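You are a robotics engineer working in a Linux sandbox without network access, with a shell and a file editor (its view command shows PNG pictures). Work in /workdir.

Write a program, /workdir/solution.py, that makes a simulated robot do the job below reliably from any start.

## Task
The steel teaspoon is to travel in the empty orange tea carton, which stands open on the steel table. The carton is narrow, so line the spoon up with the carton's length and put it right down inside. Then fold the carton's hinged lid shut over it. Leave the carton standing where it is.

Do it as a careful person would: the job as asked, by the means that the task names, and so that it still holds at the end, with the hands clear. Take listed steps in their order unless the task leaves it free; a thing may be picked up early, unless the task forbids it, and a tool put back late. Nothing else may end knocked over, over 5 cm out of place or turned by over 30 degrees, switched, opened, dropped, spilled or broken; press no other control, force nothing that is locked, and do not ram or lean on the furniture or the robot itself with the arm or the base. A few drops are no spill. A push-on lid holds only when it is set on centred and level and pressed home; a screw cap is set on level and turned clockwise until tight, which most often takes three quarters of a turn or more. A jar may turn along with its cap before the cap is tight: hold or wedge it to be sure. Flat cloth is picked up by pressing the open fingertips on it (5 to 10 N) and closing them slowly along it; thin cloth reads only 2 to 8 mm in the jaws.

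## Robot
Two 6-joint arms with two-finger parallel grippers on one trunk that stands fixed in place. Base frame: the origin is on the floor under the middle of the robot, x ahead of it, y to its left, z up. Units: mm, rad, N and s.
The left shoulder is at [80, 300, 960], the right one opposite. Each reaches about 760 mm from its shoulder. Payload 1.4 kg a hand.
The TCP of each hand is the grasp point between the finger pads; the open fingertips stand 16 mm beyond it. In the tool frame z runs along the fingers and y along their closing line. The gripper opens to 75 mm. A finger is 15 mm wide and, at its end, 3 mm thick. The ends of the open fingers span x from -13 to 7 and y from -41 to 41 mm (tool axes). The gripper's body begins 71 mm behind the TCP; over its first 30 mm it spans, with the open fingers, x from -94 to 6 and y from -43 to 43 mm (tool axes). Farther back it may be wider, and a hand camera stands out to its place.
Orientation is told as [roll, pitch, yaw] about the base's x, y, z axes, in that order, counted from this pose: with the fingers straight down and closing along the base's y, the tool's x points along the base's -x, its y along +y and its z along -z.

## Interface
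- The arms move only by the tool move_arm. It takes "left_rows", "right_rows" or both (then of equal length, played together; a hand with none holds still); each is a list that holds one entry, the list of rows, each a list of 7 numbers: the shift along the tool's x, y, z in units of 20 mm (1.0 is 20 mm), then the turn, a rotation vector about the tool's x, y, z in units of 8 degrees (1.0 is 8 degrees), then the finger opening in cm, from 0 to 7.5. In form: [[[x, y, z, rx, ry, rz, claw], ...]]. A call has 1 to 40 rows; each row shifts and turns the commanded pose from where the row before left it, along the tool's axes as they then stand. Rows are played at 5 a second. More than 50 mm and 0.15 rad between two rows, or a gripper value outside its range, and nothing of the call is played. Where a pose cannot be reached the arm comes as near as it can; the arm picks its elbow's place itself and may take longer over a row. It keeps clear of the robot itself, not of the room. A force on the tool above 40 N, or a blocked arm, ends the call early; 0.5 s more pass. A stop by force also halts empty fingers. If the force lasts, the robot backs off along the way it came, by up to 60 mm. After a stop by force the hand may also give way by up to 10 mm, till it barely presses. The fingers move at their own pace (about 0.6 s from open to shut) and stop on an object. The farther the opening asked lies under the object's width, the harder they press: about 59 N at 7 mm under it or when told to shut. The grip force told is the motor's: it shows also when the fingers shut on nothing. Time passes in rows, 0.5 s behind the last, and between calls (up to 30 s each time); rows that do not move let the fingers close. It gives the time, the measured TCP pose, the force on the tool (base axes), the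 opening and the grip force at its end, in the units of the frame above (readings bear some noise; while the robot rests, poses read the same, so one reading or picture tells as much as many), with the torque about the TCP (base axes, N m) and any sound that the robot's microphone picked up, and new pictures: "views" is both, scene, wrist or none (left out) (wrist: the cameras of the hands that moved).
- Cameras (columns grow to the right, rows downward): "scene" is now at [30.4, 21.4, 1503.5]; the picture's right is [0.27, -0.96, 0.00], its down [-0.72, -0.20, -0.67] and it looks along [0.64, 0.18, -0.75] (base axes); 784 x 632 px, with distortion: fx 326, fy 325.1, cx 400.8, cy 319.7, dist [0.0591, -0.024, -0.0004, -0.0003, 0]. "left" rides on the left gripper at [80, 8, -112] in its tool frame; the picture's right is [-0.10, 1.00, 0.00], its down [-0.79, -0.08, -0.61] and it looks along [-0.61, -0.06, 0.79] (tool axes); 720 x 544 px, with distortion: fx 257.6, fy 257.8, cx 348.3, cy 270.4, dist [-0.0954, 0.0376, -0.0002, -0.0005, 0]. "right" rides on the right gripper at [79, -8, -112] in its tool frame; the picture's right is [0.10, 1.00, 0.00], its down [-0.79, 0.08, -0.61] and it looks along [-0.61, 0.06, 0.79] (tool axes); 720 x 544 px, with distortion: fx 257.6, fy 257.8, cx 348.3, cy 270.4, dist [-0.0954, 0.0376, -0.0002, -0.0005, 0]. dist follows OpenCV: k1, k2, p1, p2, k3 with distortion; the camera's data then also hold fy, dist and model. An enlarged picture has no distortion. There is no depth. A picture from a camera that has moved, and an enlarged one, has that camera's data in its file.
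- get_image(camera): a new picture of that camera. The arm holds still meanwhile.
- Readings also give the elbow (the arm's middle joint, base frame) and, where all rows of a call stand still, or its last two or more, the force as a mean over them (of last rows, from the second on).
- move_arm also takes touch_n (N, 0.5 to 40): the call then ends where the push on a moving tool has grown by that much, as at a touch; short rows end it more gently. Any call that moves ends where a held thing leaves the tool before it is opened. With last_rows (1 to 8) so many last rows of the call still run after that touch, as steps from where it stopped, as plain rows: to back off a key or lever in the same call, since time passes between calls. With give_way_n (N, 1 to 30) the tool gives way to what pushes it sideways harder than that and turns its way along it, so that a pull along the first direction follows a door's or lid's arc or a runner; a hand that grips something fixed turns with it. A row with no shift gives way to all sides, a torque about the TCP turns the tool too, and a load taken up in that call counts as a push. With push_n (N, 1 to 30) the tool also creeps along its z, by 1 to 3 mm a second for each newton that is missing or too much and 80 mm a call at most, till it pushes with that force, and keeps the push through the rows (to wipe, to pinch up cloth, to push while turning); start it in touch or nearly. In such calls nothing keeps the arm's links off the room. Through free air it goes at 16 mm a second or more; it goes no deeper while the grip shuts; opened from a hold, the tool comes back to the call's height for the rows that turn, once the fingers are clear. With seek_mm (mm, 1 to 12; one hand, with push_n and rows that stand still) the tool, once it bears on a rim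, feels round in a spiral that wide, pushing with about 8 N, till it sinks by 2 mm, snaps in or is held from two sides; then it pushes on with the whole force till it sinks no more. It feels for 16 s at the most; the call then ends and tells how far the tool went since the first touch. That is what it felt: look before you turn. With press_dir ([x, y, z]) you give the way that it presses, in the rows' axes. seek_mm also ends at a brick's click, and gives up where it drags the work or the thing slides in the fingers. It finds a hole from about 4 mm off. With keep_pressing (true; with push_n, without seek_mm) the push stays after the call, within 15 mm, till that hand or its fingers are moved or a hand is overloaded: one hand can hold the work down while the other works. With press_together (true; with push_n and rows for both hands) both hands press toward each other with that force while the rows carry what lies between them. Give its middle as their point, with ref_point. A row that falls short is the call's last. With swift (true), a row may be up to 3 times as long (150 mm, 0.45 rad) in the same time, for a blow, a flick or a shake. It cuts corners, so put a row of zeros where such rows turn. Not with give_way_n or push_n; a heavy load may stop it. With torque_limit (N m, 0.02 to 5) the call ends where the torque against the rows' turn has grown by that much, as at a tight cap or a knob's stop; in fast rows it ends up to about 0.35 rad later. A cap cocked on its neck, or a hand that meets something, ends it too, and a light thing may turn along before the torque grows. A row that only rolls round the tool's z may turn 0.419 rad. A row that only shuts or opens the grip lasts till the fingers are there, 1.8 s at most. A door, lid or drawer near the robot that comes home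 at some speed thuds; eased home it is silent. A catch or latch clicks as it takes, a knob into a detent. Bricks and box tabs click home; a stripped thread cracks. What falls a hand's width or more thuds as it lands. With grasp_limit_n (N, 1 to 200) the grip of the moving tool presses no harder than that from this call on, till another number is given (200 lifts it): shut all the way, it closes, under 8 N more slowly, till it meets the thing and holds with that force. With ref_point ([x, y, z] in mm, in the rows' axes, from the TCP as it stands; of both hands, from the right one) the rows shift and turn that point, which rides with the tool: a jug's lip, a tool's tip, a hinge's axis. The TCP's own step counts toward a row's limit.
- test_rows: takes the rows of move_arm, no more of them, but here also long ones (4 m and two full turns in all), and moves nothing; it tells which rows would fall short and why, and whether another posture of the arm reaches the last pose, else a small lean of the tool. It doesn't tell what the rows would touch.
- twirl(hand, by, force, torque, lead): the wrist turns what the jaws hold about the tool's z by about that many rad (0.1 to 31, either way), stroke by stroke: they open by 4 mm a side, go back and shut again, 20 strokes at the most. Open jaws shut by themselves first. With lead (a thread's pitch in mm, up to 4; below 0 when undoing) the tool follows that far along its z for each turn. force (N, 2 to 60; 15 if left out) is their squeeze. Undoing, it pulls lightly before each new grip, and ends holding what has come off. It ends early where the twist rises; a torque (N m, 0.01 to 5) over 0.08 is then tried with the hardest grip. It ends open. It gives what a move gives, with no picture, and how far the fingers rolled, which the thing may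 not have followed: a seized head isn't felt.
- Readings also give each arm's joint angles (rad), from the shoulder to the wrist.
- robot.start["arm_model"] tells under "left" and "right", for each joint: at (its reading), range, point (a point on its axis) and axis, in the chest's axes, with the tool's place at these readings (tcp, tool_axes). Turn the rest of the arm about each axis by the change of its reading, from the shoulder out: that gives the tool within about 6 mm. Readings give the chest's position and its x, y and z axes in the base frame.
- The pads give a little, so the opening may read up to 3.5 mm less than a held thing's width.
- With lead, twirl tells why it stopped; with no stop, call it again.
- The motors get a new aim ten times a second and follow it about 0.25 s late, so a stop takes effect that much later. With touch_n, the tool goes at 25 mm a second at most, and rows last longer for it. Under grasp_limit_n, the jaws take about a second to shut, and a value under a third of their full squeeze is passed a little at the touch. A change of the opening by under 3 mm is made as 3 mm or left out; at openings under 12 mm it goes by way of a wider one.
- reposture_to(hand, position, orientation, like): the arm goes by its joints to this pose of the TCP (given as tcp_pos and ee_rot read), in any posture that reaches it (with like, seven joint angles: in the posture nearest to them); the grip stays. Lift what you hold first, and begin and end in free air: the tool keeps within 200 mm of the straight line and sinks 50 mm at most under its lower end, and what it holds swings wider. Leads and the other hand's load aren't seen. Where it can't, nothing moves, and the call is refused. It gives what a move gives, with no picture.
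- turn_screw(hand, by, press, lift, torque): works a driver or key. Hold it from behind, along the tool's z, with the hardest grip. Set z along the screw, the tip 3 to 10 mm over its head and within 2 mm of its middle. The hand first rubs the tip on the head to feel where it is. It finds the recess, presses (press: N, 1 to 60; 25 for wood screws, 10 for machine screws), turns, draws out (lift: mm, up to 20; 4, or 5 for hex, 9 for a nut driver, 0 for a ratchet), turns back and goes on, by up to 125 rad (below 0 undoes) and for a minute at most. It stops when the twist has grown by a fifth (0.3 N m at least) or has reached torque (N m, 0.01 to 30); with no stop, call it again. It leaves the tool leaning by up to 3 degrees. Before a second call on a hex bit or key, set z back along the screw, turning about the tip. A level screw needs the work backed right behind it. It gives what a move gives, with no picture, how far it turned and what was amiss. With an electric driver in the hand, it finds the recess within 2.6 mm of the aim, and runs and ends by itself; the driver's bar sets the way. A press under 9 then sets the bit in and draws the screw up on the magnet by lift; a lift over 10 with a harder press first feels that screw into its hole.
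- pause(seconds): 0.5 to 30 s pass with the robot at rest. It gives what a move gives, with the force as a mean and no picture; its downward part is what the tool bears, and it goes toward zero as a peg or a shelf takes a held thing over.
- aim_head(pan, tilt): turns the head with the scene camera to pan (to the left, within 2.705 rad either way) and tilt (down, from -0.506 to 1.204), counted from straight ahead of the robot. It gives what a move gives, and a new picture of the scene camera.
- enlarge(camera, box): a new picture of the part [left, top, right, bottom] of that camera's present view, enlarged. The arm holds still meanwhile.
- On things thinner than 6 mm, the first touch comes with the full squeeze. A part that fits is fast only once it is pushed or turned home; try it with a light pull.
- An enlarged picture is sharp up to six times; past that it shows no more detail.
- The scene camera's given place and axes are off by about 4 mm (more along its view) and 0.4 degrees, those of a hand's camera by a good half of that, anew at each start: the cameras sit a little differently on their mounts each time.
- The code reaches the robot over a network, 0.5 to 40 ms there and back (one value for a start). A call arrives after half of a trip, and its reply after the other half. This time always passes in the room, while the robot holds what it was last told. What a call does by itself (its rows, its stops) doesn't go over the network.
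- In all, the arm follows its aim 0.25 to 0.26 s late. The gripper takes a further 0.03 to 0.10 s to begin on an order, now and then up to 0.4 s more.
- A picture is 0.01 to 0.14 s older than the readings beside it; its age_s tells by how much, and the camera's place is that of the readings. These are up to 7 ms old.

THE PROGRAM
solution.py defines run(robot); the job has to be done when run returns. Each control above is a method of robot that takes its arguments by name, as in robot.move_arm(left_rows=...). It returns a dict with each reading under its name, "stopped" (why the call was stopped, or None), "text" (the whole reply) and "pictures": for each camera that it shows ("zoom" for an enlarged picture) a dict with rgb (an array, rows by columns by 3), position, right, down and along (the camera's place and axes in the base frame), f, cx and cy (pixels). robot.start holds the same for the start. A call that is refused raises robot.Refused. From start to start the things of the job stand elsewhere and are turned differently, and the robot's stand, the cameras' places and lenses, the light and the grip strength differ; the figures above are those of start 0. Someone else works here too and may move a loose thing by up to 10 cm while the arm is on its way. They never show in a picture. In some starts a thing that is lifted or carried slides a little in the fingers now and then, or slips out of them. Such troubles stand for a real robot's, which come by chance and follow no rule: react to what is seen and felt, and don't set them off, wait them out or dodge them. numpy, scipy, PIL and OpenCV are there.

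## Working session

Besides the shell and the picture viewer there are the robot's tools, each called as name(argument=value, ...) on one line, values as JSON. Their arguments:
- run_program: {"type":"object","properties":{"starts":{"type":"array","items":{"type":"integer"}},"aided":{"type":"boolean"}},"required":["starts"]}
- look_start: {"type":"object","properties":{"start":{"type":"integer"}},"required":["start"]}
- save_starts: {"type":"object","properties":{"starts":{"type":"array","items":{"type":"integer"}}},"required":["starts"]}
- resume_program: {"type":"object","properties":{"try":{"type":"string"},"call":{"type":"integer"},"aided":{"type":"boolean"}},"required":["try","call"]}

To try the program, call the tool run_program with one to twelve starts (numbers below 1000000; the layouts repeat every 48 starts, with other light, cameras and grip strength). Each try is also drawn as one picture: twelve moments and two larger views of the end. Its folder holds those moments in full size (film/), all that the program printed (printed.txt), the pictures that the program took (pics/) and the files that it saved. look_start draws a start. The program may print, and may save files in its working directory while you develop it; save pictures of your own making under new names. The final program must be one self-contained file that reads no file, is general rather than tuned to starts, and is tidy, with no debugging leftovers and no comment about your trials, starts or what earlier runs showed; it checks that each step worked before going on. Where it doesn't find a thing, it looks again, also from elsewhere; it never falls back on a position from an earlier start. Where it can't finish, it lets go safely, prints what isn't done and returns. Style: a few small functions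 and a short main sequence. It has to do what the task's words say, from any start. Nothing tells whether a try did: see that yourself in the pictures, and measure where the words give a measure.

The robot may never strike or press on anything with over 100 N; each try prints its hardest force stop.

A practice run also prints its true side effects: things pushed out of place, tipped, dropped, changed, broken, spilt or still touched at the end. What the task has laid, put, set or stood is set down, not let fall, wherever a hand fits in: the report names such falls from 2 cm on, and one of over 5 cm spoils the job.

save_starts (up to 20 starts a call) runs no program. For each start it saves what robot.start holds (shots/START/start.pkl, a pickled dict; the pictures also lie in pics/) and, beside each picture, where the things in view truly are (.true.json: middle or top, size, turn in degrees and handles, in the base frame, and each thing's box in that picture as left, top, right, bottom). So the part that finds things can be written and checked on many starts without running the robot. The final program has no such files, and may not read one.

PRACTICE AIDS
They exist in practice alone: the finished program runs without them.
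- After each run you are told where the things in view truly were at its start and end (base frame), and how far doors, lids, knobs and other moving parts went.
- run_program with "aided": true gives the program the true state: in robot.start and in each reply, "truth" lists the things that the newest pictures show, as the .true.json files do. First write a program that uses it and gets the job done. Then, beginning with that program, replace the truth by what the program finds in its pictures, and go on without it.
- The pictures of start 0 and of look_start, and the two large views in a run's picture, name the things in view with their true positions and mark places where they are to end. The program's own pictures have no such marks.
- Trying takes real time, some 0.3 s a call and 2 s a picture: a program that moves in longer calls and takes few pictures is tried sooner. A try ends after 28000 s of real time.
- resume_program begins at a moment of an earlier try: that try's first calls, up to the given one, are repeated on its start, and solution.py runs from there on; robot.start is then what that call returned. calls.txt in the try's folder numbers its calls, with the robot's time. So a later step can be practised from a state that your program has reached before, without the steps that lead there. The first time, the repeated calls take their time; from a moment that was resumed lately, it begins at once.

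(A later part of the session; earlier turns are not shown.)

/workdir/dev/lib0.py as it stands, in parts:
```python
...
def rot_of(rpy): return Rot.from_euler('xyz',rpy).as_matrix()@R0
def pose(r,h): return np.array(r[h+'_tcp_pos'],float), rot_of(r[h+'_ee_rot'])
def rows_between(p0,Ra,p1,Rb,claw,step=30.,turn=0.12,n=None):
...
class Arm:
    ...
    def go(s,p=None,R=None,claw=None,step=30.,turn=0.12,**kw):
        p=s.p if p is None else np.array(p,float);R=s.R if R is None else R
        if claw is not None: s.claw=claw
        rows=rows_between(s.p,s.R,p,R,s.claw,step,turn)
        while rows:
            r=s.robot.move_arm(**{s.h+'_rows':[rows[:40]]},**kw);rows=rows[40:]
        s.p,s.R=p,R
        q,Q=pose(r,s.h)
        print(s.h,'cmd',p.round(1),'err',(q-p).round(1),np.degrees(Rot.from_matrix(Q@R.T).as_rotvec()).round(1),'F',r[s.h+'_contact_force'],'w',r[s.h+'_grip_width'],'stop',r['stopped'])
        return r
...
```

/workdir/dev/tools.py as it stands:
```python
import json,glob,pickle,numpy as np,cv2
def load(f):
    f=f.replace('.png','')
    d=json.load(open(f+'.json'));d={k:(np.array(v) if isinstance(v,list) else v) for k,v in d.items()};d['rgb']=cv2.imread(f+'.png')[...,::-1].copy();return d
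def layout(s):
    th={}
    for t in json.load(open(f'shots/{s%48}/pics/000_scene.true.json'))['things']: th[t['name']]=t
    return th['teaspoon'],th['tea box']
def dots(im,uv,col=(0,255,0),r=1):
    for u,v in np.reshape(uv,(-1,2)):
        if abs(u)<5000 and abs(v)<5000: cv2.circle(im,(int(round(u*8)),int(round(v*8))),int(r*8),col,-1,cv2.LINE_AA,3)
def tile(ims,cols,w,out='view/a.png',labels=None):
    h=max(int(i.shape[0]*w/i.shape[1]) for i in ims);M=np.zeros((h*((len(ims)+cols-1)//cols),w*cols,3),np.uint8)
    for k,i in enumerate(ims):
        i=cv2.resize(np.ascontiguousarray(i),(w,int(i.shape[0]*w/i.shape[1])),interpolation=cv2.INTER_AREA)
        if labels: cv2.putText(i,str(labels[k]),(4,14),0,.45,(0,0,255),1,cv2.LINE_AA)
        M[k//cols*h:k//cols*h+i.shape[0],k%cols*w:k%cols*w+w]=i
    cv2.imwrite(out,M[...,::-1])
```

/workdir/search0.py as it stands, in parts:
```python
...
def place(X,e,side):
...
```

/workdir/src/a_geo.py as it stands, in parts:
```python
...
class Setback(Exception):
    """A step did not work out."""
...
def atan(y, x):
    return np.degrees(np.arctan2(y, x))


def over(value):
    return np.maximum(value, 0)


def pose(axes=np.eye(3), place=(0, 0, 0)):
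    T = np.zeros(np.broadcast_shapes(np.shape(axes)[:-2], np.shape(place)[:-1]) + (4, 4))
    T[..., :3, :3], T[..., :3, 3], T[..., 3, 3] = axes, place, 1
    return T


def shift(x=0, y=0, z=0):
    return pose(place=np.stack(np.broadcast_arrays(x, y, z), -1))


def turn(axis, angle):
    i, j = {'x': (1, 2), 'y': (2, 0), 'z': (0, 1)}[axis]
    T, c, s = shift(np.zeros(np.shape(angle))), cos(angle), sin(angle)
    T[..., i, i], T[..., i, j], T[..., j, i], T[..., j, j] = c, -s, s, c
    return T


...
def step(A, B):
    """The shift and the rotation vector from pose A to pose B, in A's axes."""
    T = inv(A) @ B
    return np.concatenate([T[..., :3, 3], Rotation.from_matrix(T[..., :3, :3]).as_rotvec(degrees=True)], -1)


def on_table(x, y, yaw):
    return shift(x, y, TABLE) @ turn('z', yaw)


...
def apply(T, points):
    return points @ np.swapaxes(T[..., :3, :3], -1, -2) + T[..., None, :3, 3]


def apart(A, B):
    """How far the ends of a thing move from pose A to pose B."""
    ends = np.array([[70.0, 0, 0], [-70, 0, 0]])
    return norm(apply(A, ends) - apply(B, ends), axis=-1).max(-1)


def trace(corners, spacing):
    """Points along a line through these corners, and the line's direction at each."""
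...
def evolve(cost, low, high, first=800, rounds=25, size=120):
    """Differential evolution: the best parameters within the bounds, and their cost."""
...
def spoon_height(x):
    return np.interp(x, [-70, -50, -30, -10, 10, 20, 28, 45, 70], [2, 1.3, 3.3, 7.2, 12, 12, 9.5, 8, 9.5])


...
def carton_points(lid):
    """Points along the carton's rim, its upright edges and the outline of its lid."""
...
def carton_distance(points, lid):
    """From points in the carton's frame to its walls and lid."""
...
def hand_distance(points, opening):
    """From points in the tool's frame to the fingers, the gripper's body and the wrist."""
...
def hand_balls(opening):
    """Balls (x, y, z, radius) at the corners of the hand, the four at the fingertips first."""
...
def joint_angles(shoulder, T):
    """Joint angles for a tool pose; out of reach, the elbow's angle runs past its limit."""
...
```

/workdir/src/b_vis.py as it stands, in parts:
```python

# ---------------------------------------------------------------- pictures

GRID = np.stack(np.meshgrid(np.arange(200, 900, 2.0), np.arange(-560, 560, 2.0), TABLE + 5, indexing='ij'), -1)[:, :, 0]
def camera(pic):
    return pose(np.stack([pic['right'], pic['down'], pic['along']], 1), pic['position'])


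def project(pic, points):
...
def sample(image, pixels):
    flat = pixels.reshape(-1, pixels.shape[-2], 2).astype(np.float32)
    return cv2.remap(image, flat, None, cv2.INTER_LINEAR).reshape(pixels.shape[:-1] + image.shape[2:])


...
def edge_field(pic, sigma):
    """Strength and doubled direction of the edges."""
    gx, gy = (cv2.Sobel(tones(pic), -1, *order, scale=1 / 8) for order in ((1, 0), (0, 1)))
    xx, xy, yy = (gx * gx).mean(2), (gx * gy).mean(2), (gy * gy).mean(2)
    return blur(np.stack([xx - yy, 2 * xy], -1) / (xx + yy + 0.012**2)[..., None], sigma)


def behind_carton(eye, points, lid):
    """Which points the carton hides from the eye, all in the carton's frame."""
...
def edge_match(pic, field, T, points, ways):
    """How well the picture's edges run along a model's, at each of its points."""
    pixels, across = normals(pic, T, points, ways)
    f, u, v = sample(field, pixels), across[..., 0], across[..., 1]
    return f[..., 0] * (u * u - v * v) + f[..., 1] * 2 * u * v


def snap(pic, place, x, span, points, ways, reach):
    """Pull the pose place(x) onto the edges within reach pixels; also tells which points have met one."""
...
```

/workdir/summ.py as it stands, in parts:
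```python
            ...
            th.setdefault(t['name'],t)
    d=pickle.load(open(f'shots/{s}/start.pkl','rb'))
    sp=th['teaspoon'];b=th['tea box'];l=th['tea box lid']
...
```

View /workdir/view/a.png

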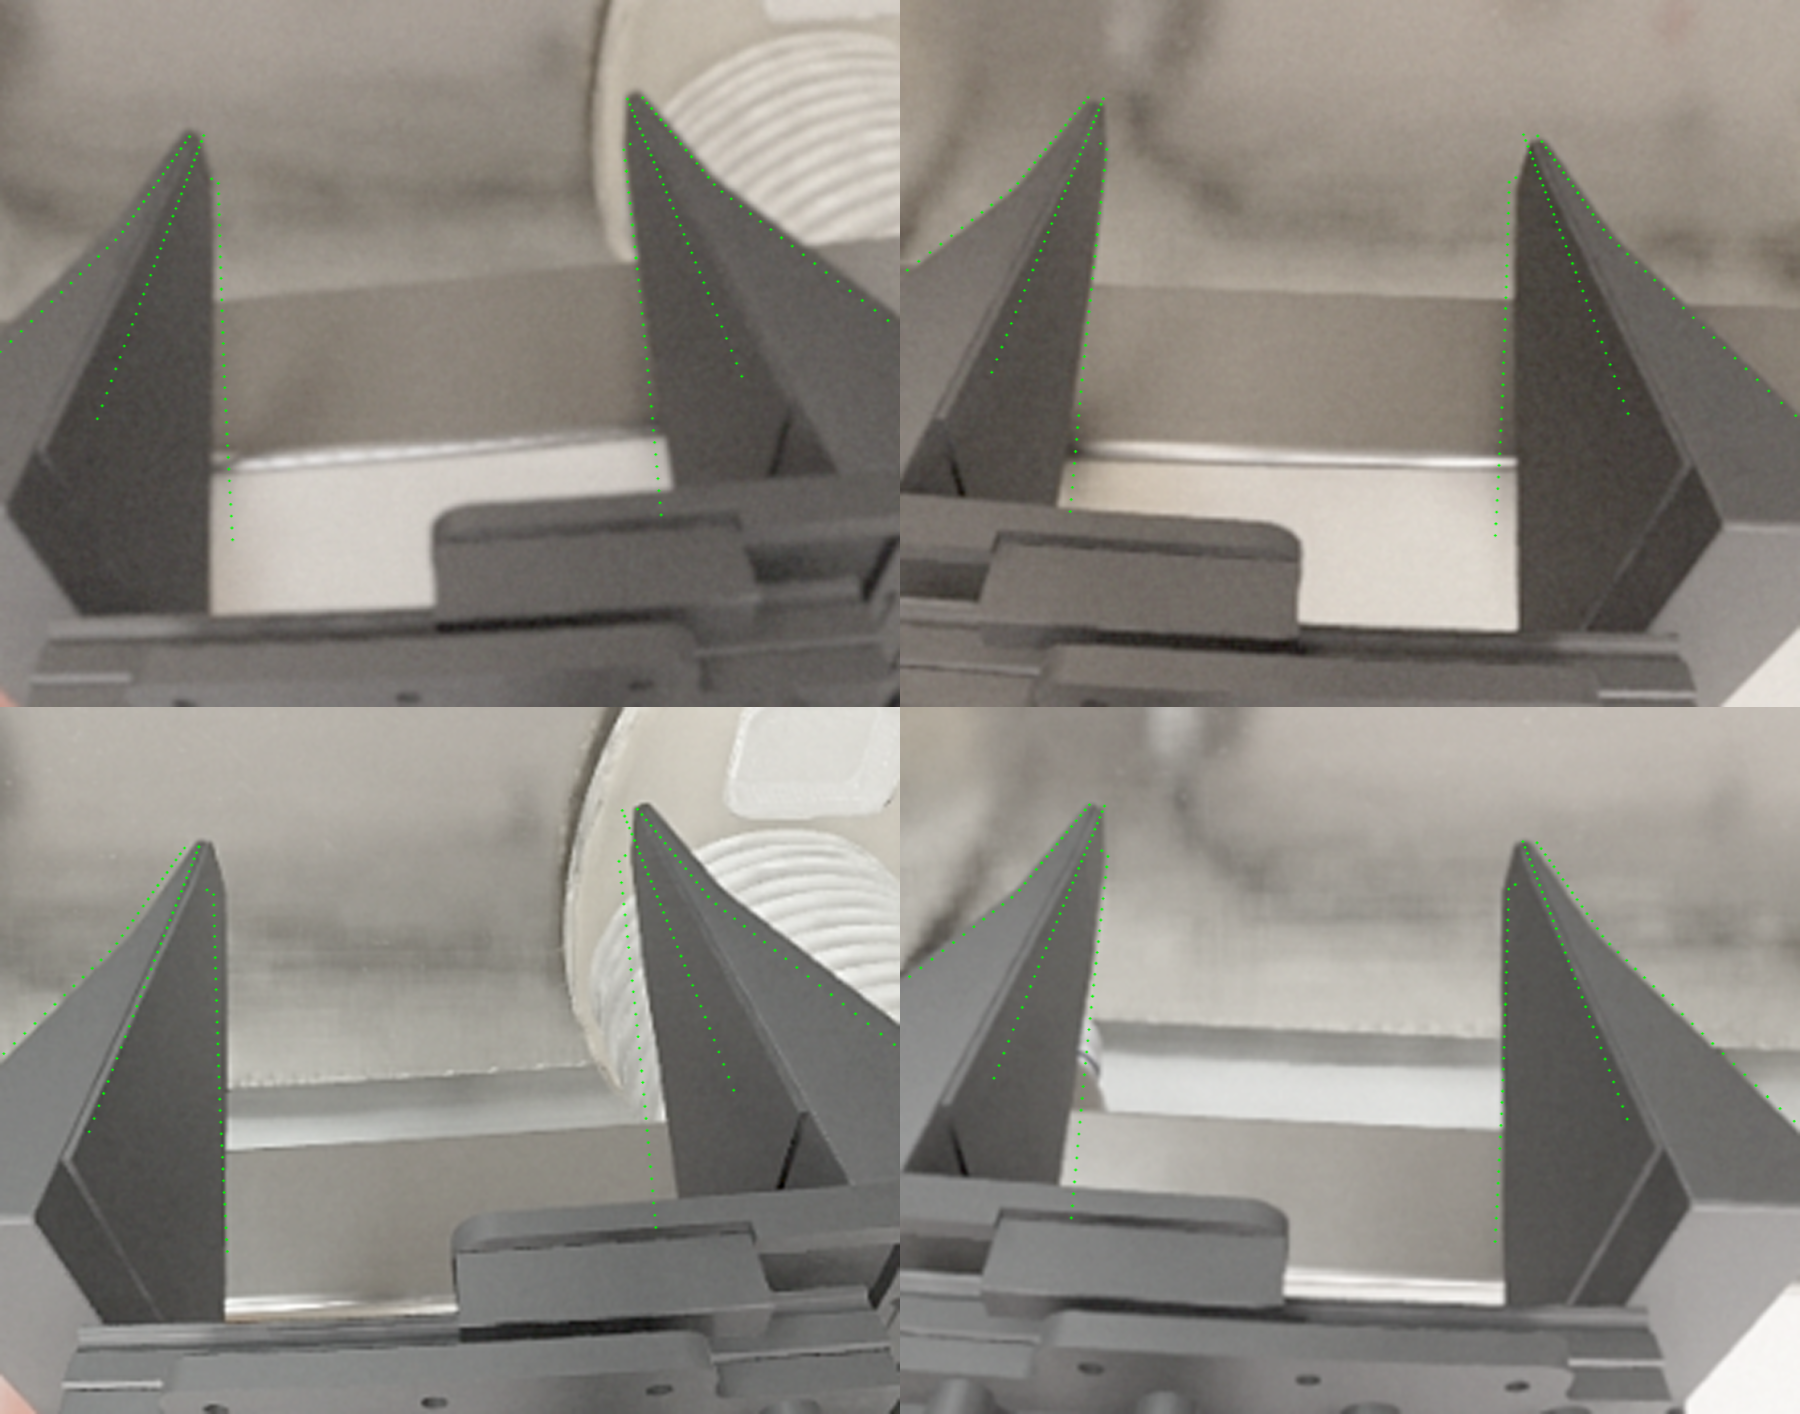

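```bash
cd /workdir && cat > t.py <<'EOF'
import sys,time,pickle;sys.path.insert(0,'dev')
from tools import *
exec(open('src/a_geo.py').read()+open('src/b_vis.py').read())
from scipy.optimize import minimize
def reading(r,h): return pose(Rotation.from_euler('xyz',r[h+'_ee_rot']).as_matrix()@np.diag([-1,1,-1]),r[h+'_tcp_pos'])
V0=np.array([(6,21,-45),(6,15.5,-32),(6,7.5,-13),(6,2.5,16),(6,0,16),(-4,0,16),(-31,1,-13),(-50,2,-32)],float)
def model(V,w):
    a=[];b=[]
    for s in (1,-1):
        W=(V+[0,w/2,0])*[1,s,1]
        for i,n in enumerate((7,10,15,2,4,16,12)):
            a+=[W[i]+(W[i+1]-W[i])*(k+.5)/n for k in range(n)];b+=[(W[i+1]-W[i])/norm(W[i+1]-W[i])]*n
    return np.array(a),np.array(b)
D=[]
for s in range(52):
    st=pickle.load(open(f'shots/{s}/start.pkl','rb'))
    for h in ('left','right'):
        pic=st['pictures'][h];T=reading(st,h);D.append((pic,T,st[h+'_grip_width'],edge_field(pic,1.0)))
V=V0.copy();span=np.full(3,6.)
for it in range(3):
    X=[];Q=[]
    for pic,T,w,f in D:
        P,W=model(V,w);place=lambda x:T@shift(*x.T)
        x,_=evolve(lambda X:-edge_match(pic,f,place(X),P,W).mean(-1),-span,span,500,6)
        x,met=snap(pic,place,x,span,P,W,2);X.append(x);Q.append(met.mean())
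    X=np.array(X);Q=np.array(Q);g=Q>.7
    print('mean',X[g].mean(0).round(2),'sd',X[g].std(0).round(2),'Q',np.percentile(Q,[0,5,25,50,75]).round(2),g.sum())
    m=X[g].mean(0)*[1,0,1]
    def cost(p):
        U=V.copy();U[:,1]=p[:8];U[3:6,2]=p[8]
        P,W=model(U,75.1)
        return -np.mean([edge_match(pic,f,T@shift(*(x-m*0)),P,W).mean() for (pic,T,w,f),x,k in zip(D,X,g) if k])
    r=minimize(cost,np.r_[V[:,1],V[3,2]],method='Powell',options=dict(maxfev=250,xtol=.03),bounds=[(v-1.5,v+1.5) for v in np.r_[V[:,1],V[3,2]]])
    V[:,1]=r.x[:8];V[3:6,2]=r.x[8];print(r.x.round(2),r.fun)
print(X[::2][g[::2]].mean(0),X[1::2][g[1::2]].mean(0))
EOF
python t.py
```

```text
mean [ 0.76  0.04 -1.  ] sd [2.   1.29 2.25] Q [0.87 0.9  0.94 0.96 0.97] 104
[21.01 15.51  7.37  2.34 -0.2  -0.43  0.94  2.76 14.52] -0.859059841863613
mean [ 0.84  0.04 -0.87] sd [2.   1.29 2.26] Q [0.91 0.96 0.98 0.99 0.99] 104
[20.86 15.36  7.3   2.31 -0.27 -0.51  0.93  2.76 14.08] -0.8605760381135223
mean [ 0.91  0.04 -0.76] sd [2.   1.28 2.26] Q [0.9  0.97 0.98 0.99 0.99] 104
[20.74 15.21  7.17  2.28 -0.3  -0.52  0.93  2.78 13.87] -0.861327851313969
[ 1.27803075 -0.13784749 -0.130836  ] [ 0.54822467  0.20880507 -1.39264978]
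```

```bash
cd /workdir && cat >> src/b_vis.py <<'EOF'


def fit_fingers(pic, tool, opening):
    """By what shift the fingers appear off the tool's pose in their own camera's picture."""
    edge = np.array([(6.8, 20.9, -45.9), (6.8, 15.4, -32.9), (6.8, 7.3, -13.9), (6.8, 2.3, 13.3), (6.8, -0.3, 13.3),
                     (-3.2, -0.5, 13.3), (-30.2, 0.9, -13.9), (-49.2, 2.8, -32.9)]) + [0, opening / 2, 0]
    points, ways = map(np.vstack, zip(trace(edge, 2), trace(edge * [1, -1, 1], 2)))
    field, span = edge_field(pic, 1), np.full(3, 8.0)

    def place(x):
        return tool @ shift(*x.T)

    x, _ = evolve(lambda X: -edge_match(pic, field, place(X), points, ways).mean(-1), -span, span, rounds=10)
    x, met = snap(pic, place, x, span, points, ways, 2)
    return shift(*x * (met.mean() > 0.6))


def box_round(pic, points, margin):
    """The part of the picture that holds these points with some millimetres to spare."""
    around = np.vstack([np.eye(3), -np.eye(3)])[:, None] * margin
    pixels, size = project(pic, (points + around).reshape(-1, 3)), np.array(pic['rgb'].shape[1::-1])
    low = np.clip(pixels.min(0), 0, size - 40)
    return [int(v) for v in (*low, *np.clip(pixels.max(0), low + 40, size))]
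EOF
cat > src/c_arm.py <<'EOF'


# ---------------------------------------------------------------- the robot

class Head:
    """The scene camera."""

    def __init__(self, robot):
        self.robot = robot

    def look(self):
        return self.robot.get_image(camera='scene')['pictures']['scene']

    def enlarge(self, box):
        return self.robot.enlarge(camera='scene', box=box)['pictures']['zoom']


class Arm:
    """One arm with its camera. It learns from sights of the carton where its hand truly is."""

    def __init__(self, robot, side):
        self.robot, self.side, self.sign = robot, side, 1 if side == 'left' else -1
        self.shoulder = np.array([60, 300 * self.sign, 960.0])
        self.low = np.array([-22.5 * self.sign - 38, -25, 28, -83, -68, -112])
        self.high = np.array([-22.5 * self.sign + 38, 85, 160, 83, 68, 112])
        self.error, self.sights = np.zeros(8), []       # offsets of the six joints and of the shoulder
        self.lag, self.held = np.zeros(6), None         # what the soft joints trail by; the spoon in the tool's frame
        self.read(robot.start)
        self.aim, self.opening = self.reading, self.width
        pic = robot.start['pictures'][side]
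        self.unskew = inv(fit_fingers(pic, self.reading, self.width))
        self.mount = self.unskew @ inv(self.reading) @ camera(pic)

    def read(self, reply):
        axes = Rotation.from_euler('xyz', reply[self.side + '_ee_rot']).as_matrix() @ np.diag([-1, 1, -1])
        self.reading = pose(axes, reply[self.side + '_tcp_pos'])
        self.q, self.width = joint_angles(self.shoulder, self.reading), reply[self.side + '_grip_width']

    def links(self, q, error=None):
        error = self.error if error is None else error
        return links(self.shoulder + [*error[6:], 0], q + error[:6])

    def tool(self, q=None):
        return self.links(self.q if q is None else q)[2]

    def joints(self, T):
        return joint_angles(self.shoulder + [*self.error[6:], 0], T) - self.error[:6]

    def strain(self, q):
        """By how many degrees these joint angles pass the limits."""
        return (over(self.low - q) + over(q - self.high)).sum(-1)

    def learn(self, true_tool):
        """Take in one more sight of the tool's true pose; newer sights count more."""
        self.sights.append((self.q, true_tool))
        angles, tools = map(np.array, zip(*self.sights))
        doubt = np.outer(1 + 0.5 * np.arange(len(angles))[::-1]**0.5, [1.2, 1.2, 1.2, 0.4, 0.4, 0.4])
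        self.error = least_squares(lambda e: np.r_[(step(self.links(angles, e)[2], tools) / doubt).ravel(),
                                                   e[:6] / 2.5, e[6:] / 6], self.error, loss='soft_l1', f_scale=2).x

    def corrected(self, pic):
        eye = self.tool() @ self.unskew @ inv(self.reading) @ camera(pic)
        return dict(pic, right=eye[:3, 0], down=eye[:3, 1], along=eye[:3, 2], position=eye[:3, 3],
                    tool=self.tool(), opening=self.width)

    def look(self):
        self.read(self.robot.pause(seconds=0.5))
        return self.corrected(self.robot.get_image(camera=self.side)['pictures'][self.side])

    def enlarge(self, box):
        return self.corrected(self.robot.enlarge(camera=self.side, box=box)['pictures']['zoom'])

    def send(self, rows):
        reply = self.robot.move_arm(**{self.side + '_rows': [[[*map(float, row), self.opening / 10] for row in rows]]})
        self.read(reply)
        note_move(self, rows, reply)  # dev
        if reply['stopped'] or apart(self.aim, self.reading) > 40:
            self.aim, self.lag = self.reading, np.zeros(6)
            raise Setback(f"the {self.side} arm was stopped ({reply['stopped'] or 'short of its aim'})")

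    def move(self, path, pace=30.0):
        """Go through these joint angles, by up to pace millimetres a row."""
        corners = [joint_angles(self.shoulder, self.aim)] + [q + self.lag for q in path]
        poses = [self.aim]
        for a, b in zip(corners, corners[1:]):
            fine = links(self.shoulder, np.linspace(a, b, 21))[2]
            rows = step(fine[:-1], fine[1:])
            size = max(norm(rows[:, :3], axis=1).max(), 4.5 * norm(rows[:, 3:], axis=1).max()) * 20
            poses += list(links(self.shoulder, np.linspace(a, b, int(size / pace) + 2)[1:])[2])
        for k in range(0, len(poses) - 1, 39):
            part = np.array(poses[k:k + 40])
            self.aim = part[-1]
            self.send([*step(part[:-1], part[1:]) / [20, 20, 20, 8, 8, 8], np.zeros(6)])

    def settle(self, q, pace=8.0, tries=4):
        """Go to these joint angles and make up for what the soft joints fall short."""
        for _ in range(tries):
            self.move([q], pace)
            if apart(self.tool(q), self.tool()) < 1.5:
                return
            self.lag = np.clip(self.lag + 0.7 * (q - self.q), -3, 3)

    def grip(self, opening):
        self.opening = opening
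        self.send(np.zeros((3, 6)))
EOF
cat > src/d_plan.py <<'EOF'


# ---------------------------------------------------------------- planning

def off_line(points, a, b):
    """Level distance of points from the stretch between a and b."""
    way, d = (b - a)[:2], (points - a)[..., :2]
    return norm(d - np.clip(d @ way / (way @ way + 1), 0, 1)[..., None] * way, axis=-1)


def clearance(arm, q, room, opening, held=None, lid=None, touching=False):
    """How far the arm, and the spoon if held, keep from everything; touching fingers may be on the table."""
    elbow, wrist, tool = arm.links(q)
    lid, balls = room.lid if lid is None else lid, hand_balls(opening)
    x, y, z = np.moveaxis(apply(tool, balls[:, :3]), -1, 0)
    home = room.carton[:3, 3]
    work = off_line(np.stack([x, y, z], -1), home, home if room.spoon is None else room.spoon[:3, 3])
    other_arm = np.maximum(np.maximum(arm.sign * y + 240, 1150 - z), x - 430)
    unknown_things = np.maximum(z - TABLE - 160, 300 - work)
    zone = np.minimum(np.minimum(other_arm, unknown_things), x - 130) - balls[:, 3]

    forearm = elbow[..., None, :3, 3] + np.linspace(0, 1, 6)[:, None] * (wrist - elbow)[..., None, :3, 3]
    spoon = np.zeros((0, 3)) if held is None else apply(held, SPOON_POINTS)
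    points = np.concatenate([np.stack([x, y, z], -1), forearm, apply(tool, spoon)], -2)
    radii = np.r_[balls[:, 3], np.full(6, 45), np.zeros(spoon.shape[-2])]
    local = apply(inv(room.carton), points).astype(np.float32)
    table = (local[..., 2] - radii)[..., 12 * touching:]
    hand = hand_distance(apply(inv(tool) @ room.carton, carton_points(lid)).astype(np.float32), opening)
    return np.concatenate([zone, table, carton_distance(local, lid) - radii, hand], -1).min(-1)


def plan_route(arm, room, goal, margin=30):
    """Joint angles from here to the goal, wide of everything; a held spoon stays above the table."""
    start, along = arm.q, np.linspace(0, 3, 37)
    blend = over(1 - abs(along[:, None] - np.arange(4)))
    straight = np.linspace(start, goal, 4)
    least = min(8, *clearance(arm, straight[[0, 3]], room, arm.opening, arm.held) - 2)

    def corners(X):
        return straight + np.pad(X.reshape(-1, 2, 6), ((0, 0), (1, 1), (0, 0)))

    def cost(X):
        Q = blend @ corners(X)
        free = clearance(arm, Q, room, arm.opening, arm.held)
        steps = norm(np.diff(Q, axis=1) * [8, 8, 6, 4, 3, 2], axis=-1)
        risk = over(margin - free)**2 / 60
        if arm.held is not None:
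            centres = (arm.tool(Q) @ arm.held)[..., :3, 3]
            risk += over(off_line(centres, centres[0, 0], centres[0, -1]) - 50) / 5
        strain = arm.strain(Q[:, [12, 24]]).sum(-1)
        return (steps * (1 + risk[:, 1:] + risk[:, :-1])).sum(-1) + 300 * strain + 1e5 * over(least - free).sum(-1)

    best, reach = np.zeros(12), np.tile([20, 35, 35, 45, 45, 60], 2)
    if cost(best[None])[0] > 1.3 * norm((goal - start) * [8, 8, 6, 4, 3, 2]) + 300:
        found, found_cost = evolve(cost, -reach, reach, 300, 25, 60)
        best = found if found_cost < cost(best[None])[0] else best
    if cost(best[None])[0] > 1e5:
        raise Setback(f'the {arm.side} arm has no clear way')
    return corners(best)[0, 1:]


def plan_view(arm, room, target, roll, distance=240):
    """Joint angles from which the hand's camera looks down on the target, the wrist rolled about as asked."""
    def cost(Q):
        eye = arm.tool(Q) @ arm.mount
        x, y, z = apply(inv(eye), target[None])[:, 0].T
        way = eye[:, :3, 3] - target
        hidden = behind_carton(apply(inv(room.carton), target[None])[0], apply(inv(room.carton), eye[:, :3, 3]), room.lid)
        return (over(abs(atan(x, z)) - 10) + over(abs(atan(y, z) + 22) - 4) + abs(norm(way, axis=1) - distance) / 10
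                + over(50 - atan(way[:, 2], norm(way[:, :2], axis=1))) / 3 + 30 * hidden + abs(Q[:, 5] - roll) / 10
                + abs(Q[:, 4]) / 20 + over(45 - clearance(arm, Q, room, WIDE, arm.held)))
    return evolve(cost, arm.low, arm.high, 2000)[0]


def pinch(along, pitch, lean=0, facing=0):
    """The tool's pose in the spoon's frame, the fingertips down on the table on both sides of the handle."""
    axes = turn('x', lean) @ turn('y', pitch) @ turn('z', facing) @ turn('x', 180)
    rise = axes[..., 2, :3]
    corner = np.clip(-8 * rise[..., 0], -1, 1)
    depth = (spoon_height(along) - (5 - 3 * abs(corner)) * abs(rise[..., 0]) - 5 * abs(rise[..., 1])) / -rise[..., 2]
    return shift(along, 0, spoon_height(along)) @ axes @ shift(-1 - 3 * corner, 0, depth - 16)


def above(T):
    """The pose from which the hand comes down to T."""
    return shift(z=20) @ T @ shift(z=-45)


def pinch_cost(arm, room, T):
    low, high = arm.joints(T), arm.joints(above(T))
    return (20 * (arm.strain(low) + arm.strain(high)) + 6 * over(8 - clearance(arm, low, room, NARROW, touching=True))
            + 3 * over(15 - clearance(arm, high, room, WIDE)))


def dipped(end, incline, yaw, roll, x, y, gap):
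    """The spoon's pose in the carton's frame, its bowl down near one end and the gap over the floor."""
    T = turn('z', end) @ shift(x, y) @ turn('z', yaw) @ turn('y', incline) @ turn('x', roll) @ shift(-70, 0, -9.5)
    return shift(z=FLOOR + 2 + gap - apply(T, SPOON_POINTS)[..., 2].min(-1)) @ T


DIP_LOW, DIP_HIGH = [10, -12, -60, 60, -8, 0], [70, 12, 60, 67, 8, 80]


def dip_cost(arm, room, held, end, X):
    """How far the spoon has yet to sink from this dip, with a price on tight spots and on a sideways hand."""
    spoon = dipped(end, *X.T)
    tool = room.carton @ spoon @ inv(held)
    q, outside = arm.joints(tool), over(abs(apply(spoon, SPOON_POINTS)[..., :2]) - [68, 21]).max((-1, -2))
    return (apply(spoon, np.array([[0, 0, 7.0]]))[:, 0, 2] - FLOOR - 7 + 0.5 * X[:, 5] + 6 * outside
            + 20 * arm.strain(q) + 6 * over(7 - clearance(arm, q, room, LOOSE))
            + 60 * over(abs(tool[:, 2, 1]) - 0.4))


def plan_grip(arm, room, spoon):
    """The cost of the best dip into the carton and the pinch for it, within reach at the spoon's pose if given."""
    def cost(X, end):
        grip = pinch(*X.T[:2])
        reach = 0 if spoon is None else pinch_cost(arm, room, spoon @ grip)
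        return reach + dip_cost(arm, room, inv(grip), end, X[:, 2:])

    plans = [evolve(lambda X: cost(X, end), [-60, -25] + DIP_LOW, [-35, 35] + DIP_HIGH, 1500, 40) for end in (0, 180)]
    x, least = min(plans, key=lambda plan: plan[1])
    note_plan(arm, spoon, x, least)  # dev
    return least, arm, pinch(*x[:2])


def plan_dip(arm, room):
    """Joint angles with the held spoon just over the carton's mouth, and with its bowl down on the floor."""
    plans = [(*evolve(lambda X: dip_cost(arm, room, arm.held, end, X), DIP_LOW, DIP_HIGH, 1500, 40), end)
             for end in (0, 180)]
    x, least, end = min(plans, key=lambda plan: plan[1])
    bottom = arm.joints(room.carton @ dipped(end, *x) @ inv(arm.held))

    def cost(X):
        free = clearance(arm, bottom + X[:, None] * np.linspace(0, 1, 13)[:, None], room, LOOSE, arm.held)
        lowest = apply(arm.tool(bottom + X) @ arm.held, SPOON_POINTS)[..., 2].min(-1)
        return (norm(X, axis=1) / 3 + 5 * over(TABLE + RIM + 18 - lowest) + 20 * arm.strain(bottom + X)
                + over(np.linspace(6, 20, 12) - free[:, 1:]).sum(-1) + 30 * over(3 - free[:, 1:]).sum(-1))

    way, way_cost = evolve(cost, [-15, -35, -40, -45, -35, -45], [15, 25, 40, 45, 35, 45], 600, 30, 80)
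    note_dip(arm, room, x, least, end, way, way_cost, bottom)  # dev
    if least > 130 or way_cost > 250:
        raise Setback(f'the {arm.side} hand has no way into the carton')
    return bottom + way, bottom


def plan_shift(arms, room, taker, grip):
    """An arm and two tool poses that move the spoon to bare table, where the taker can pinch it with this grip."""
    def cost(X, arm, facing):
        along, pitch, lean, x, y, yaw = X.T
        spoon = on_table(x, y, yaw)
        cells = (apply(spoon, SPOON_POINTS)[..., 1::-1] - GRID[0, 0, 1::-1]) / 2
        return (pinch_cost(arm, room, room.spoon @ pinch(along, pitch, lean, facing)) * 3
                + pinch_cost(arm, room, spoon @ pinch(along, pitch, 0, facing)) * 3
                + pinch_cost(taker, room, shift(z=10) @ spoon @ grip) + pinch_cost(taker, room, spoon @ grip)
                + 10 * over(35 - sample(room.bare, cells).min(-1)) + lean**2 / 40 + abs(along + 15) / 5
                + norm(spoon[:, :3, 3] - room.spoon[:3, 3], axis=1) / 30 + 5 * (arm is not taker))

    plans = [(*evolve(lambda X: cost(X, arm, facing), [-35, -50, -45, 300, -330, -200], [5, 50, 45, 650, 330, 200],
                      3000, 40), arm, facing) for arm in arms for facing in (0, 180)]
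    (along, pitch, lean, *spot), least, arm, facing = min(plans, key=lambda plan: plan[1])
    note_shift(arm, facing, along, pitch, lean, spot, least)  # dev
    return arm, pinch(along, pitch, lean, facing), on_table(*spot) @ pinch(along, pitch, 0, facing)


def lid_push(arm, room, X, share, gap):
    """The tool's pose with its fingertips the gap off the lid, when this share of the lid's swing is done."""
    lid = room.lid * (1 - share)
    down, side, roll = (X[..., 2:5] + share * X[..., 5:8]).T
    way = room.carton[:3, 3] - arm.shoulder
    axes = turn('z', atan(way[1], way[0])) @ turn('y', down) @ turn('x', side) @ turn('z', roll)
    face = room.carton @ shift(X[..., 0], 29, RIM + 1) @ turn('x', -lid) @ shift(y=-X[..., 1])
    normal = face[..., :3, 2]
    corner = abs((normal[..., None] * axes[..., :3, :2]).sum(-2)) @ [5, 2.5]
    return pose(axes[..., :3, :3], face[..., :3, 3] + normal * (corner + gap)[..., None]) @ shift(-1, 0, -16)


def plan_fold(arm, room):
    """The cost and the parameters of the best way for this arm to push the lid round."""
    def cost(X):
        total = abs(X[:, 0]) / 10 + abs(X[:, 1] - 44) / 2 + norm(X[:, 5:], axis=1) / 10
        for share, gap in [(0, 18)] + [(share, 9) for share in np.linspace(0, 1, 7)]:
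            q = arm.joints(lid_push(arm, room, X, share, gap))
            free = clearance(arm, q, room, SHUT, lid=room.lid * (1 - share))
            total += 20 * arm.strain(q) + 2 * over(gap - 1 - free) + 10 * over(gap - 7 - free)
        return total

    x, least = evolve(cost, [-55, 38, 90, -70, -112, -45, -60, -60], [55, 52, 185, 70, 112, 45, 60, 60], 1500, 30)
    note_fold(arm, x, least)  # dev
    return least, arm, x
EOF
cat > dev/off.py <<'EOF'
import sys,time,pickle;sys.path.insert(0,'dev')
from tools import *
exec(''.join(open(f'src/{f}.py').read() for f in('a_geo','b_vis','c_arm','d_plan')))
LOG=[]
def note_plan(arm,spoon,x,c): LOG.append(f"{arm.side[0]}{'free' if spoon is None else 'dir'} {c:.0f} s{x[0]:.0f} p{x[1]:.0f} a{x[2]:.0f} r{x[4]:.0f} g{x[7]:.0f}")
def note_shift(arm,facing,along,pitch,lean,spot,c): LOG.append(f"SHIFT {arm.side[0]} {c:.0f} f{facing} s{along:.0f} p{pitch:.0f} l{lean:.0f} {np.round(spot)}")
def note_dip(arm,room,x,c,end,way,wc,bottom): LOG.append(f"DIP {c:.0f} way {wc:.0f}")
def note_fold(arm,x,c): LOG.append(f"{arm.side[0]}fold {c:.0f} {x.round().astype(int)}")
def setup(s):
    st=pickle.load(open(f'shots/{s}/start.pkl','rb'));rb=SimpleNamespace(start=st)
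    arms=[Arm(rb,h) for h in('left','right')];sp,b=layout(s)
    room=SimpleNamespace(carton=on_table(*b['centre'][:2],b['yaw']),lid=LID_OPEN,spoon=on_table(*sp['centre'][:2],sp['yaw']))
    return st,arms,room
EOF
cat > t.py <<'EOF'
exec(open('dev/off.py').read())
for s in range(int(sys.argv[1]),48,2):
    st,arms,room=setup(s);t=time.time();LOG.clear()
    c=[clearance(a,np.linspace(a.q,PARKED,20),SimpleNamespace(**{**vars(room),'spoon':on_table(300,300*a.sign*1.3,0)}),75).min().round() for a in arms]
    d=[plan_grip(a,room,room.spoon) for a in arms];f=[plan_grip(a,room,None) for a in arms]
    _,arm,grip=min(f,key=lambda p:p[0]);arm.held=inv(grip)
    try: plan_dip(arm,room)
    except Setback as e: LOG.append('FAIL')
    print(s,' | '.join(l if float(l.split()[1])<110 else ' '.join(l.split()[:2]) for l in LOG if l!='FAIL'),*c,round(time.time()-t),flush=True)
EOF
export OMP_NUM_THREADS=1 OPENBLAS_NUM_THREADS=1; python t.py 0 > s0.txt & python t.py 1 > s1.txt; wait; sort -n s0.txt s1.txt
```

```text
0 ldir 922 | rdir 2404 | lfree 51 s-36 p-5 a16 r59 g0 | rfree 49 s-36 p-7 a16 r59 g0 | DIP 50 way 99 25.0 1.0 2
1 ldir 60 s-52 p30 a18 r60 g0 | rdir 56 s-58 p29 a62 r-4 g0 | lfree 48 s-35 p-8 a16 r-60 g0 | rfree 58 s-48 p19 a66 r-20 g0 | DIP 50 way 97 25.0 1.0 2
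2 ldir 7826 | rdir 91 s-35 p-21 a52 r9 g1 | lfree 48 s-60 p18 a51 r17 g0 | rfree 51 s-48 p8 a55 r11 g0 | DIP 43 way 6 -35.0 -36.0 2
3 ldir 9583 | rdir 3803 | lfree 53 s-36 p3 a17 r-57 g0 | rfree 52 s-59 p26 a47 r-7 g5 | DIP 49 way 6 -35.0 -36.0 2
4 ldir 496 | rdir 1062 | lfree 50 s-47 p9 a47 r13 g4 | rfree 49 s-35 p-7 a16 r-58 g0 | DIP 52 way 114 25.0 1.0 2
5 ldir 4281 | rdir 1781 | lfree 39 s-60 p-25 a38 r22 g2 | rfree 54 s-60 p29 a53 r6 g3 | DIP 38 way 6 -35.0 -36.0 2
6 ldir 5772 | rdir 60 s-59 p-5 a69 r-2 g0 | lfree 52 s-60 p7 a57 r6 g0 | rfree 50 s-60 p15 a50 r-9 g2 | DIP 48 way 8 -33.0 -36.0 2
7 ldir 1619 | rdir 593 | lfree 32 s-57 p-24 a34 r6 g0 | rfree 47 s-60 p1 a50 r28 g0 | DIP 36 way 9 25.0 1.0 2
8 ldir 4203 | rdir 1767 | lfree 50 s-36 p-8 a17 r-60 g0 | rfree 51 s-60 p23 a55 r-13 g0 | DIP 49 way 240 -35.0 -36.0 2
9 ldir 4231 | rdir 207 | lfree 41 s-60 p-25 a43 r-32 g0 | rfree 53 s-40 p3 a58 r12 g0 | DIP 43 way 5 -35.0 -36.0 2
10 ldir 10155 | rdir 1611 | lfree 59 s-55 p35 a17 r60 g0 | rfree 43 s-60 p14 a42 r-8 g2 | DIP 42 way 6 -36.0 -36.0 2
11 ldir 5660 | rdir 1820 | lfree 53 s-35 p-8 a18 r60 g0 | rfree 58 s-57 p27 a15 r60 g0 | DIP 48 way 172 -32.0 -36.0 2
12 ldir 8749 | rdir 1730 | lfree 54 s-60 p16 a53 r-11 g3 | rfree 43 s-60 p14 a45 r-9 g1 | DIP 42 way 6 25.0 1.0 2
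13 ldir 11655 | rdir 9762 | lfree 43 s-60 p-23 a41 r33 g2 | rfree 48 s-60 p19 a48 r17 g1 | DIP 43 way 5 -35.0 -36.0 2
14 ldir 1559 | rdir 738 | lfree 47 s-60 p-25 a46 r39 g0 | rfree 144 | DIP 43 way 7 -36.0 -36.0 2
15 ldir 4388 | rdir 1088 | lfree 38 s-60 p-21 a37 r4 g2 | rfree 47 s-60 p23 a50 r7 g0 | DIP 33 way 7 25.0 1.0 2
16 ldir 5026 | rdir 1759 | lfree 40 s-60 p14 a42 r9 g0 | rfree 39 s-59 p7 a39 r6 g1 | DIP 40 way 8 -35.0 -36.0 2
17 ldir 5812 | rdir 2297 | lfree 55 s-56 p24 a60 r20 g1 | rfree 88 s-58 p17 a55 r-60 g0 | DIP 55 way 5 25.0 0.0 2
18 ldir 2217 | rdir 2537 | lfree 41 s-60 p-25 a43 r-10 g0 | rfree 48 s-54 p13 a51 r12 g0 | DIP 34 way 9 25.0 1.0 2
19 ldir 5515 | rdir 52 s-60 p28 a57 r13 g0 | lfree 45 s-59 p3 a34 r8 g8 | rfree 56 s-60 p26 a61 r38 g0 | DIP 35 way 6 25.0 1.0 2
20 ldir 6150 | rdir 46 s-60 p-19 a48 r-36 g0 | lfree 53 s-60 p-3 a56 r-24 g1 | rfree 37 s-58 p-2 a39 r-12 g0 | DIP 42 way 7 25.0 2.0 2
21 ldir 5646 | rdir 57 s-47 p26 a14 r-60 g0 | lfree 53 s-60 p28 a57 r15 g0 | rfree 49 s-35 p-9 a16 r59 g0 | DIP 75 way 91 25.0 1.0 2
22 ldir 8696 | rdir 5040 | lfree 43 s-58 p2 a36 r-8 g6 | rfree 51 s-60 p9 a55 r44 g0 | DIP 42 way 6 -36.0 -36.0 2
23 ldir 2346 | rdir 58 s-60 p-4 a66 r9 g0 | lfree 39 s-60 p11 a38 r8 g2 | rfree 47 s-59 p19 a50 r15 g0 | DIP 37 way 5 -35.0 -36.0 2
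24 ldir 4801 | rdir 3983 | lfree 42 s-52 p7 a40 r8 g3 | rfree 58 s-50 p25 a15 r-59 g0 | DIP 39 way 6 -34.0 -35.0 2
25 ldir 1440 | rdir 130 | lfree 46 s-50 p10 a46 r12 g1 | rfree 59 s-52 p26 a15 r-59 g0 | DIP 50 way 4 -35.0 -36.0 2
26 ldir 2014 | rdir 49 s-60 p11 a52 r-39 g0 | lfree 35 s-59 p-12 a37 r-14 g0 | rfree 41 s-60 p-22 a43 r-31 g0 | DIP 39 way 5 25.0 0.0 2
27 ldir 2307 | rdir 53 s-35 p-12 a58 r15 g0 | lfree 48 s-54 p-3 a45 r7 g3 | rfree 45 s-53 p11 a47 r10 g0 | DIP 43 way 5 -35.0 -36.0 2
28 ldir 2838 | rdir 431 | lfree 46 s-60 p16 a39 r-9 g6 | rfree 52 s-55 p9 a55 r-34 g1 | DIP 42 way 4 25.0 1.0 2
29 ldir 12888 | rdir 1484 | lfree 43 s-57 p7 a45 r-20 g0 | rfree 38 s-59 p-7 a32 r10 g5 | DIP 37 way 6 -35.0 -36.0 2
30 ldir 7659 | rdir 178 | lfree 57 s-35 p26 a14 r-60 g0 | rfree 54 s-60 p3 a56 r-30 g1 | DIP 46 way 9 -35.0 -36.0 2
31 ldir 1809 | rdir 46 s-58 p14 a49 r6 g0 | lfree 41 s-60 p-12 a38 r19 g3 | rfree 51 s-47 p13 a52 r13 g1 | DIP 36 way 6 25.0 1.0 2
32 ldir 4029 | rdir 53 s-60 p32 a58 r10 g0 | lfree 34 s-56 p-14 a35 r12 g0 | rfree 46 s-60 p3 a48 r10 g1 | DIP 37 way 7 -35.0 -36.0 2
33 ldir 5782 | rdir 4267 | lfree 46 s-60 p17 a46 r-12 g1 | rfree 49 s-60 p4 a49 r-21 g2 | DIP 44 way 8 25.0 0.0 2
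34 ldir 4738 | rdir 48 s-60 p12 a50 r-14 g0 | lfree 54 s-38 p-4 a17 r-59 g0 | rfree 50 s-56 p6 a54 r-24 g0 | DIP 48 way 5 25.0 1.0 2
35 ldir 1151 | rdir 571 | lfree 39 s-57 p-11 a35 r8 g4 | rfree 49 s-60 p9 a52 r14 g0 | DIP 43 way 6 -35.0 -36.0 2
36 ldir 9763 | rdir 50 s-60 p25 a52 r18 g1 | lfree 41 s-60 p6 a35 r-12 g6 | rfree 48 s-60 p12 a48 r22 g2 | DIP 37 way 6 25.0 1.0 2
37 ldir 4670 | rdir 2418 | lfree 45 s-60 p18 a41 r-7 g4 | rfree 49 s-57 p9 a51 r-29 g1 | DIP 43 way 6 -32.0 -36.0 2
38 ldir 2034 | rdir 1031 | lfree 38 s-60 p10 a38 r6 g1 | rfree 59 s-35 p32 a18 r59 g0 | DIP 36 way 8 22.0 1.0 2
39 ldir 10854 | rdir 3523 | lfree 49 s-60 p6 a48 r-25 g3 | rfree 54 s-60 p9 a55 r42 g2 | DIP 44 way 4 25.0 1.0 2
40 ldir 1032 | rdir 1131 | lfree 34 s-60 p-14 a36 r10 g0 | rfree 60 s-59 p10 a70 r2 g0 | DIP 37 way 7 25.0 -0.0 2
41 ldir 7153 | rdir 840 | lfree 40 s-60 p11 a42 r8 g0 | rfree 56 s-35 p-7 a15 r-54 g0 | DIP 40 way 10 -36.0 -36.0 2
42 ldir 1253 | rdir 274 | lfree 48 s-35 p-7 a16 r60 g0 | rfree 62 s-56 p29 a20 r59 g0 | DIP 49 way 104 -35.0 -36.0 2
43 ldir 3943 | rdir 52 s-60 p28 a57 r-13 g0 | lfree 46 s-60 p-9 a47 r-12 g1 | rfree 44 s-60 p-25 a39 r31 g5 | DIP 41 way 9 25.0 1.0 2
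44 ldir 6856 | rdir 1380 | lfree 43 s-60 p6 a34 r11 g7 | rfree 57 s-60 p24 a61 r12 g1 | DIP 38 way 7 -29.0 -36.0 2
45 ldir 2476 | rdir 63 s-57 p35 a52 r12 g9 | lfree 42 s-59 p-1 a44 r-22 g0 | rfree 49 s-60 p19 a52 r21 g0 | DIP 46 way 4 -33.0 -34.0 2
46 ldir 1130 | rdir 2857 | lfree 47 s-60 p13 a44 r18 g4 | rfree 57 s-58 p24 a64 r34 g0 | DIP 46 way 5 25.0 1.0 2
47 ldir 12376 | rdir 4245 | lfree 49 s-60 p13 a53 r-21 g0 | rfree 53 s-60 p21 a47 r18 g6 | DIP 47 way 3 -36.0 -36.0 2
```

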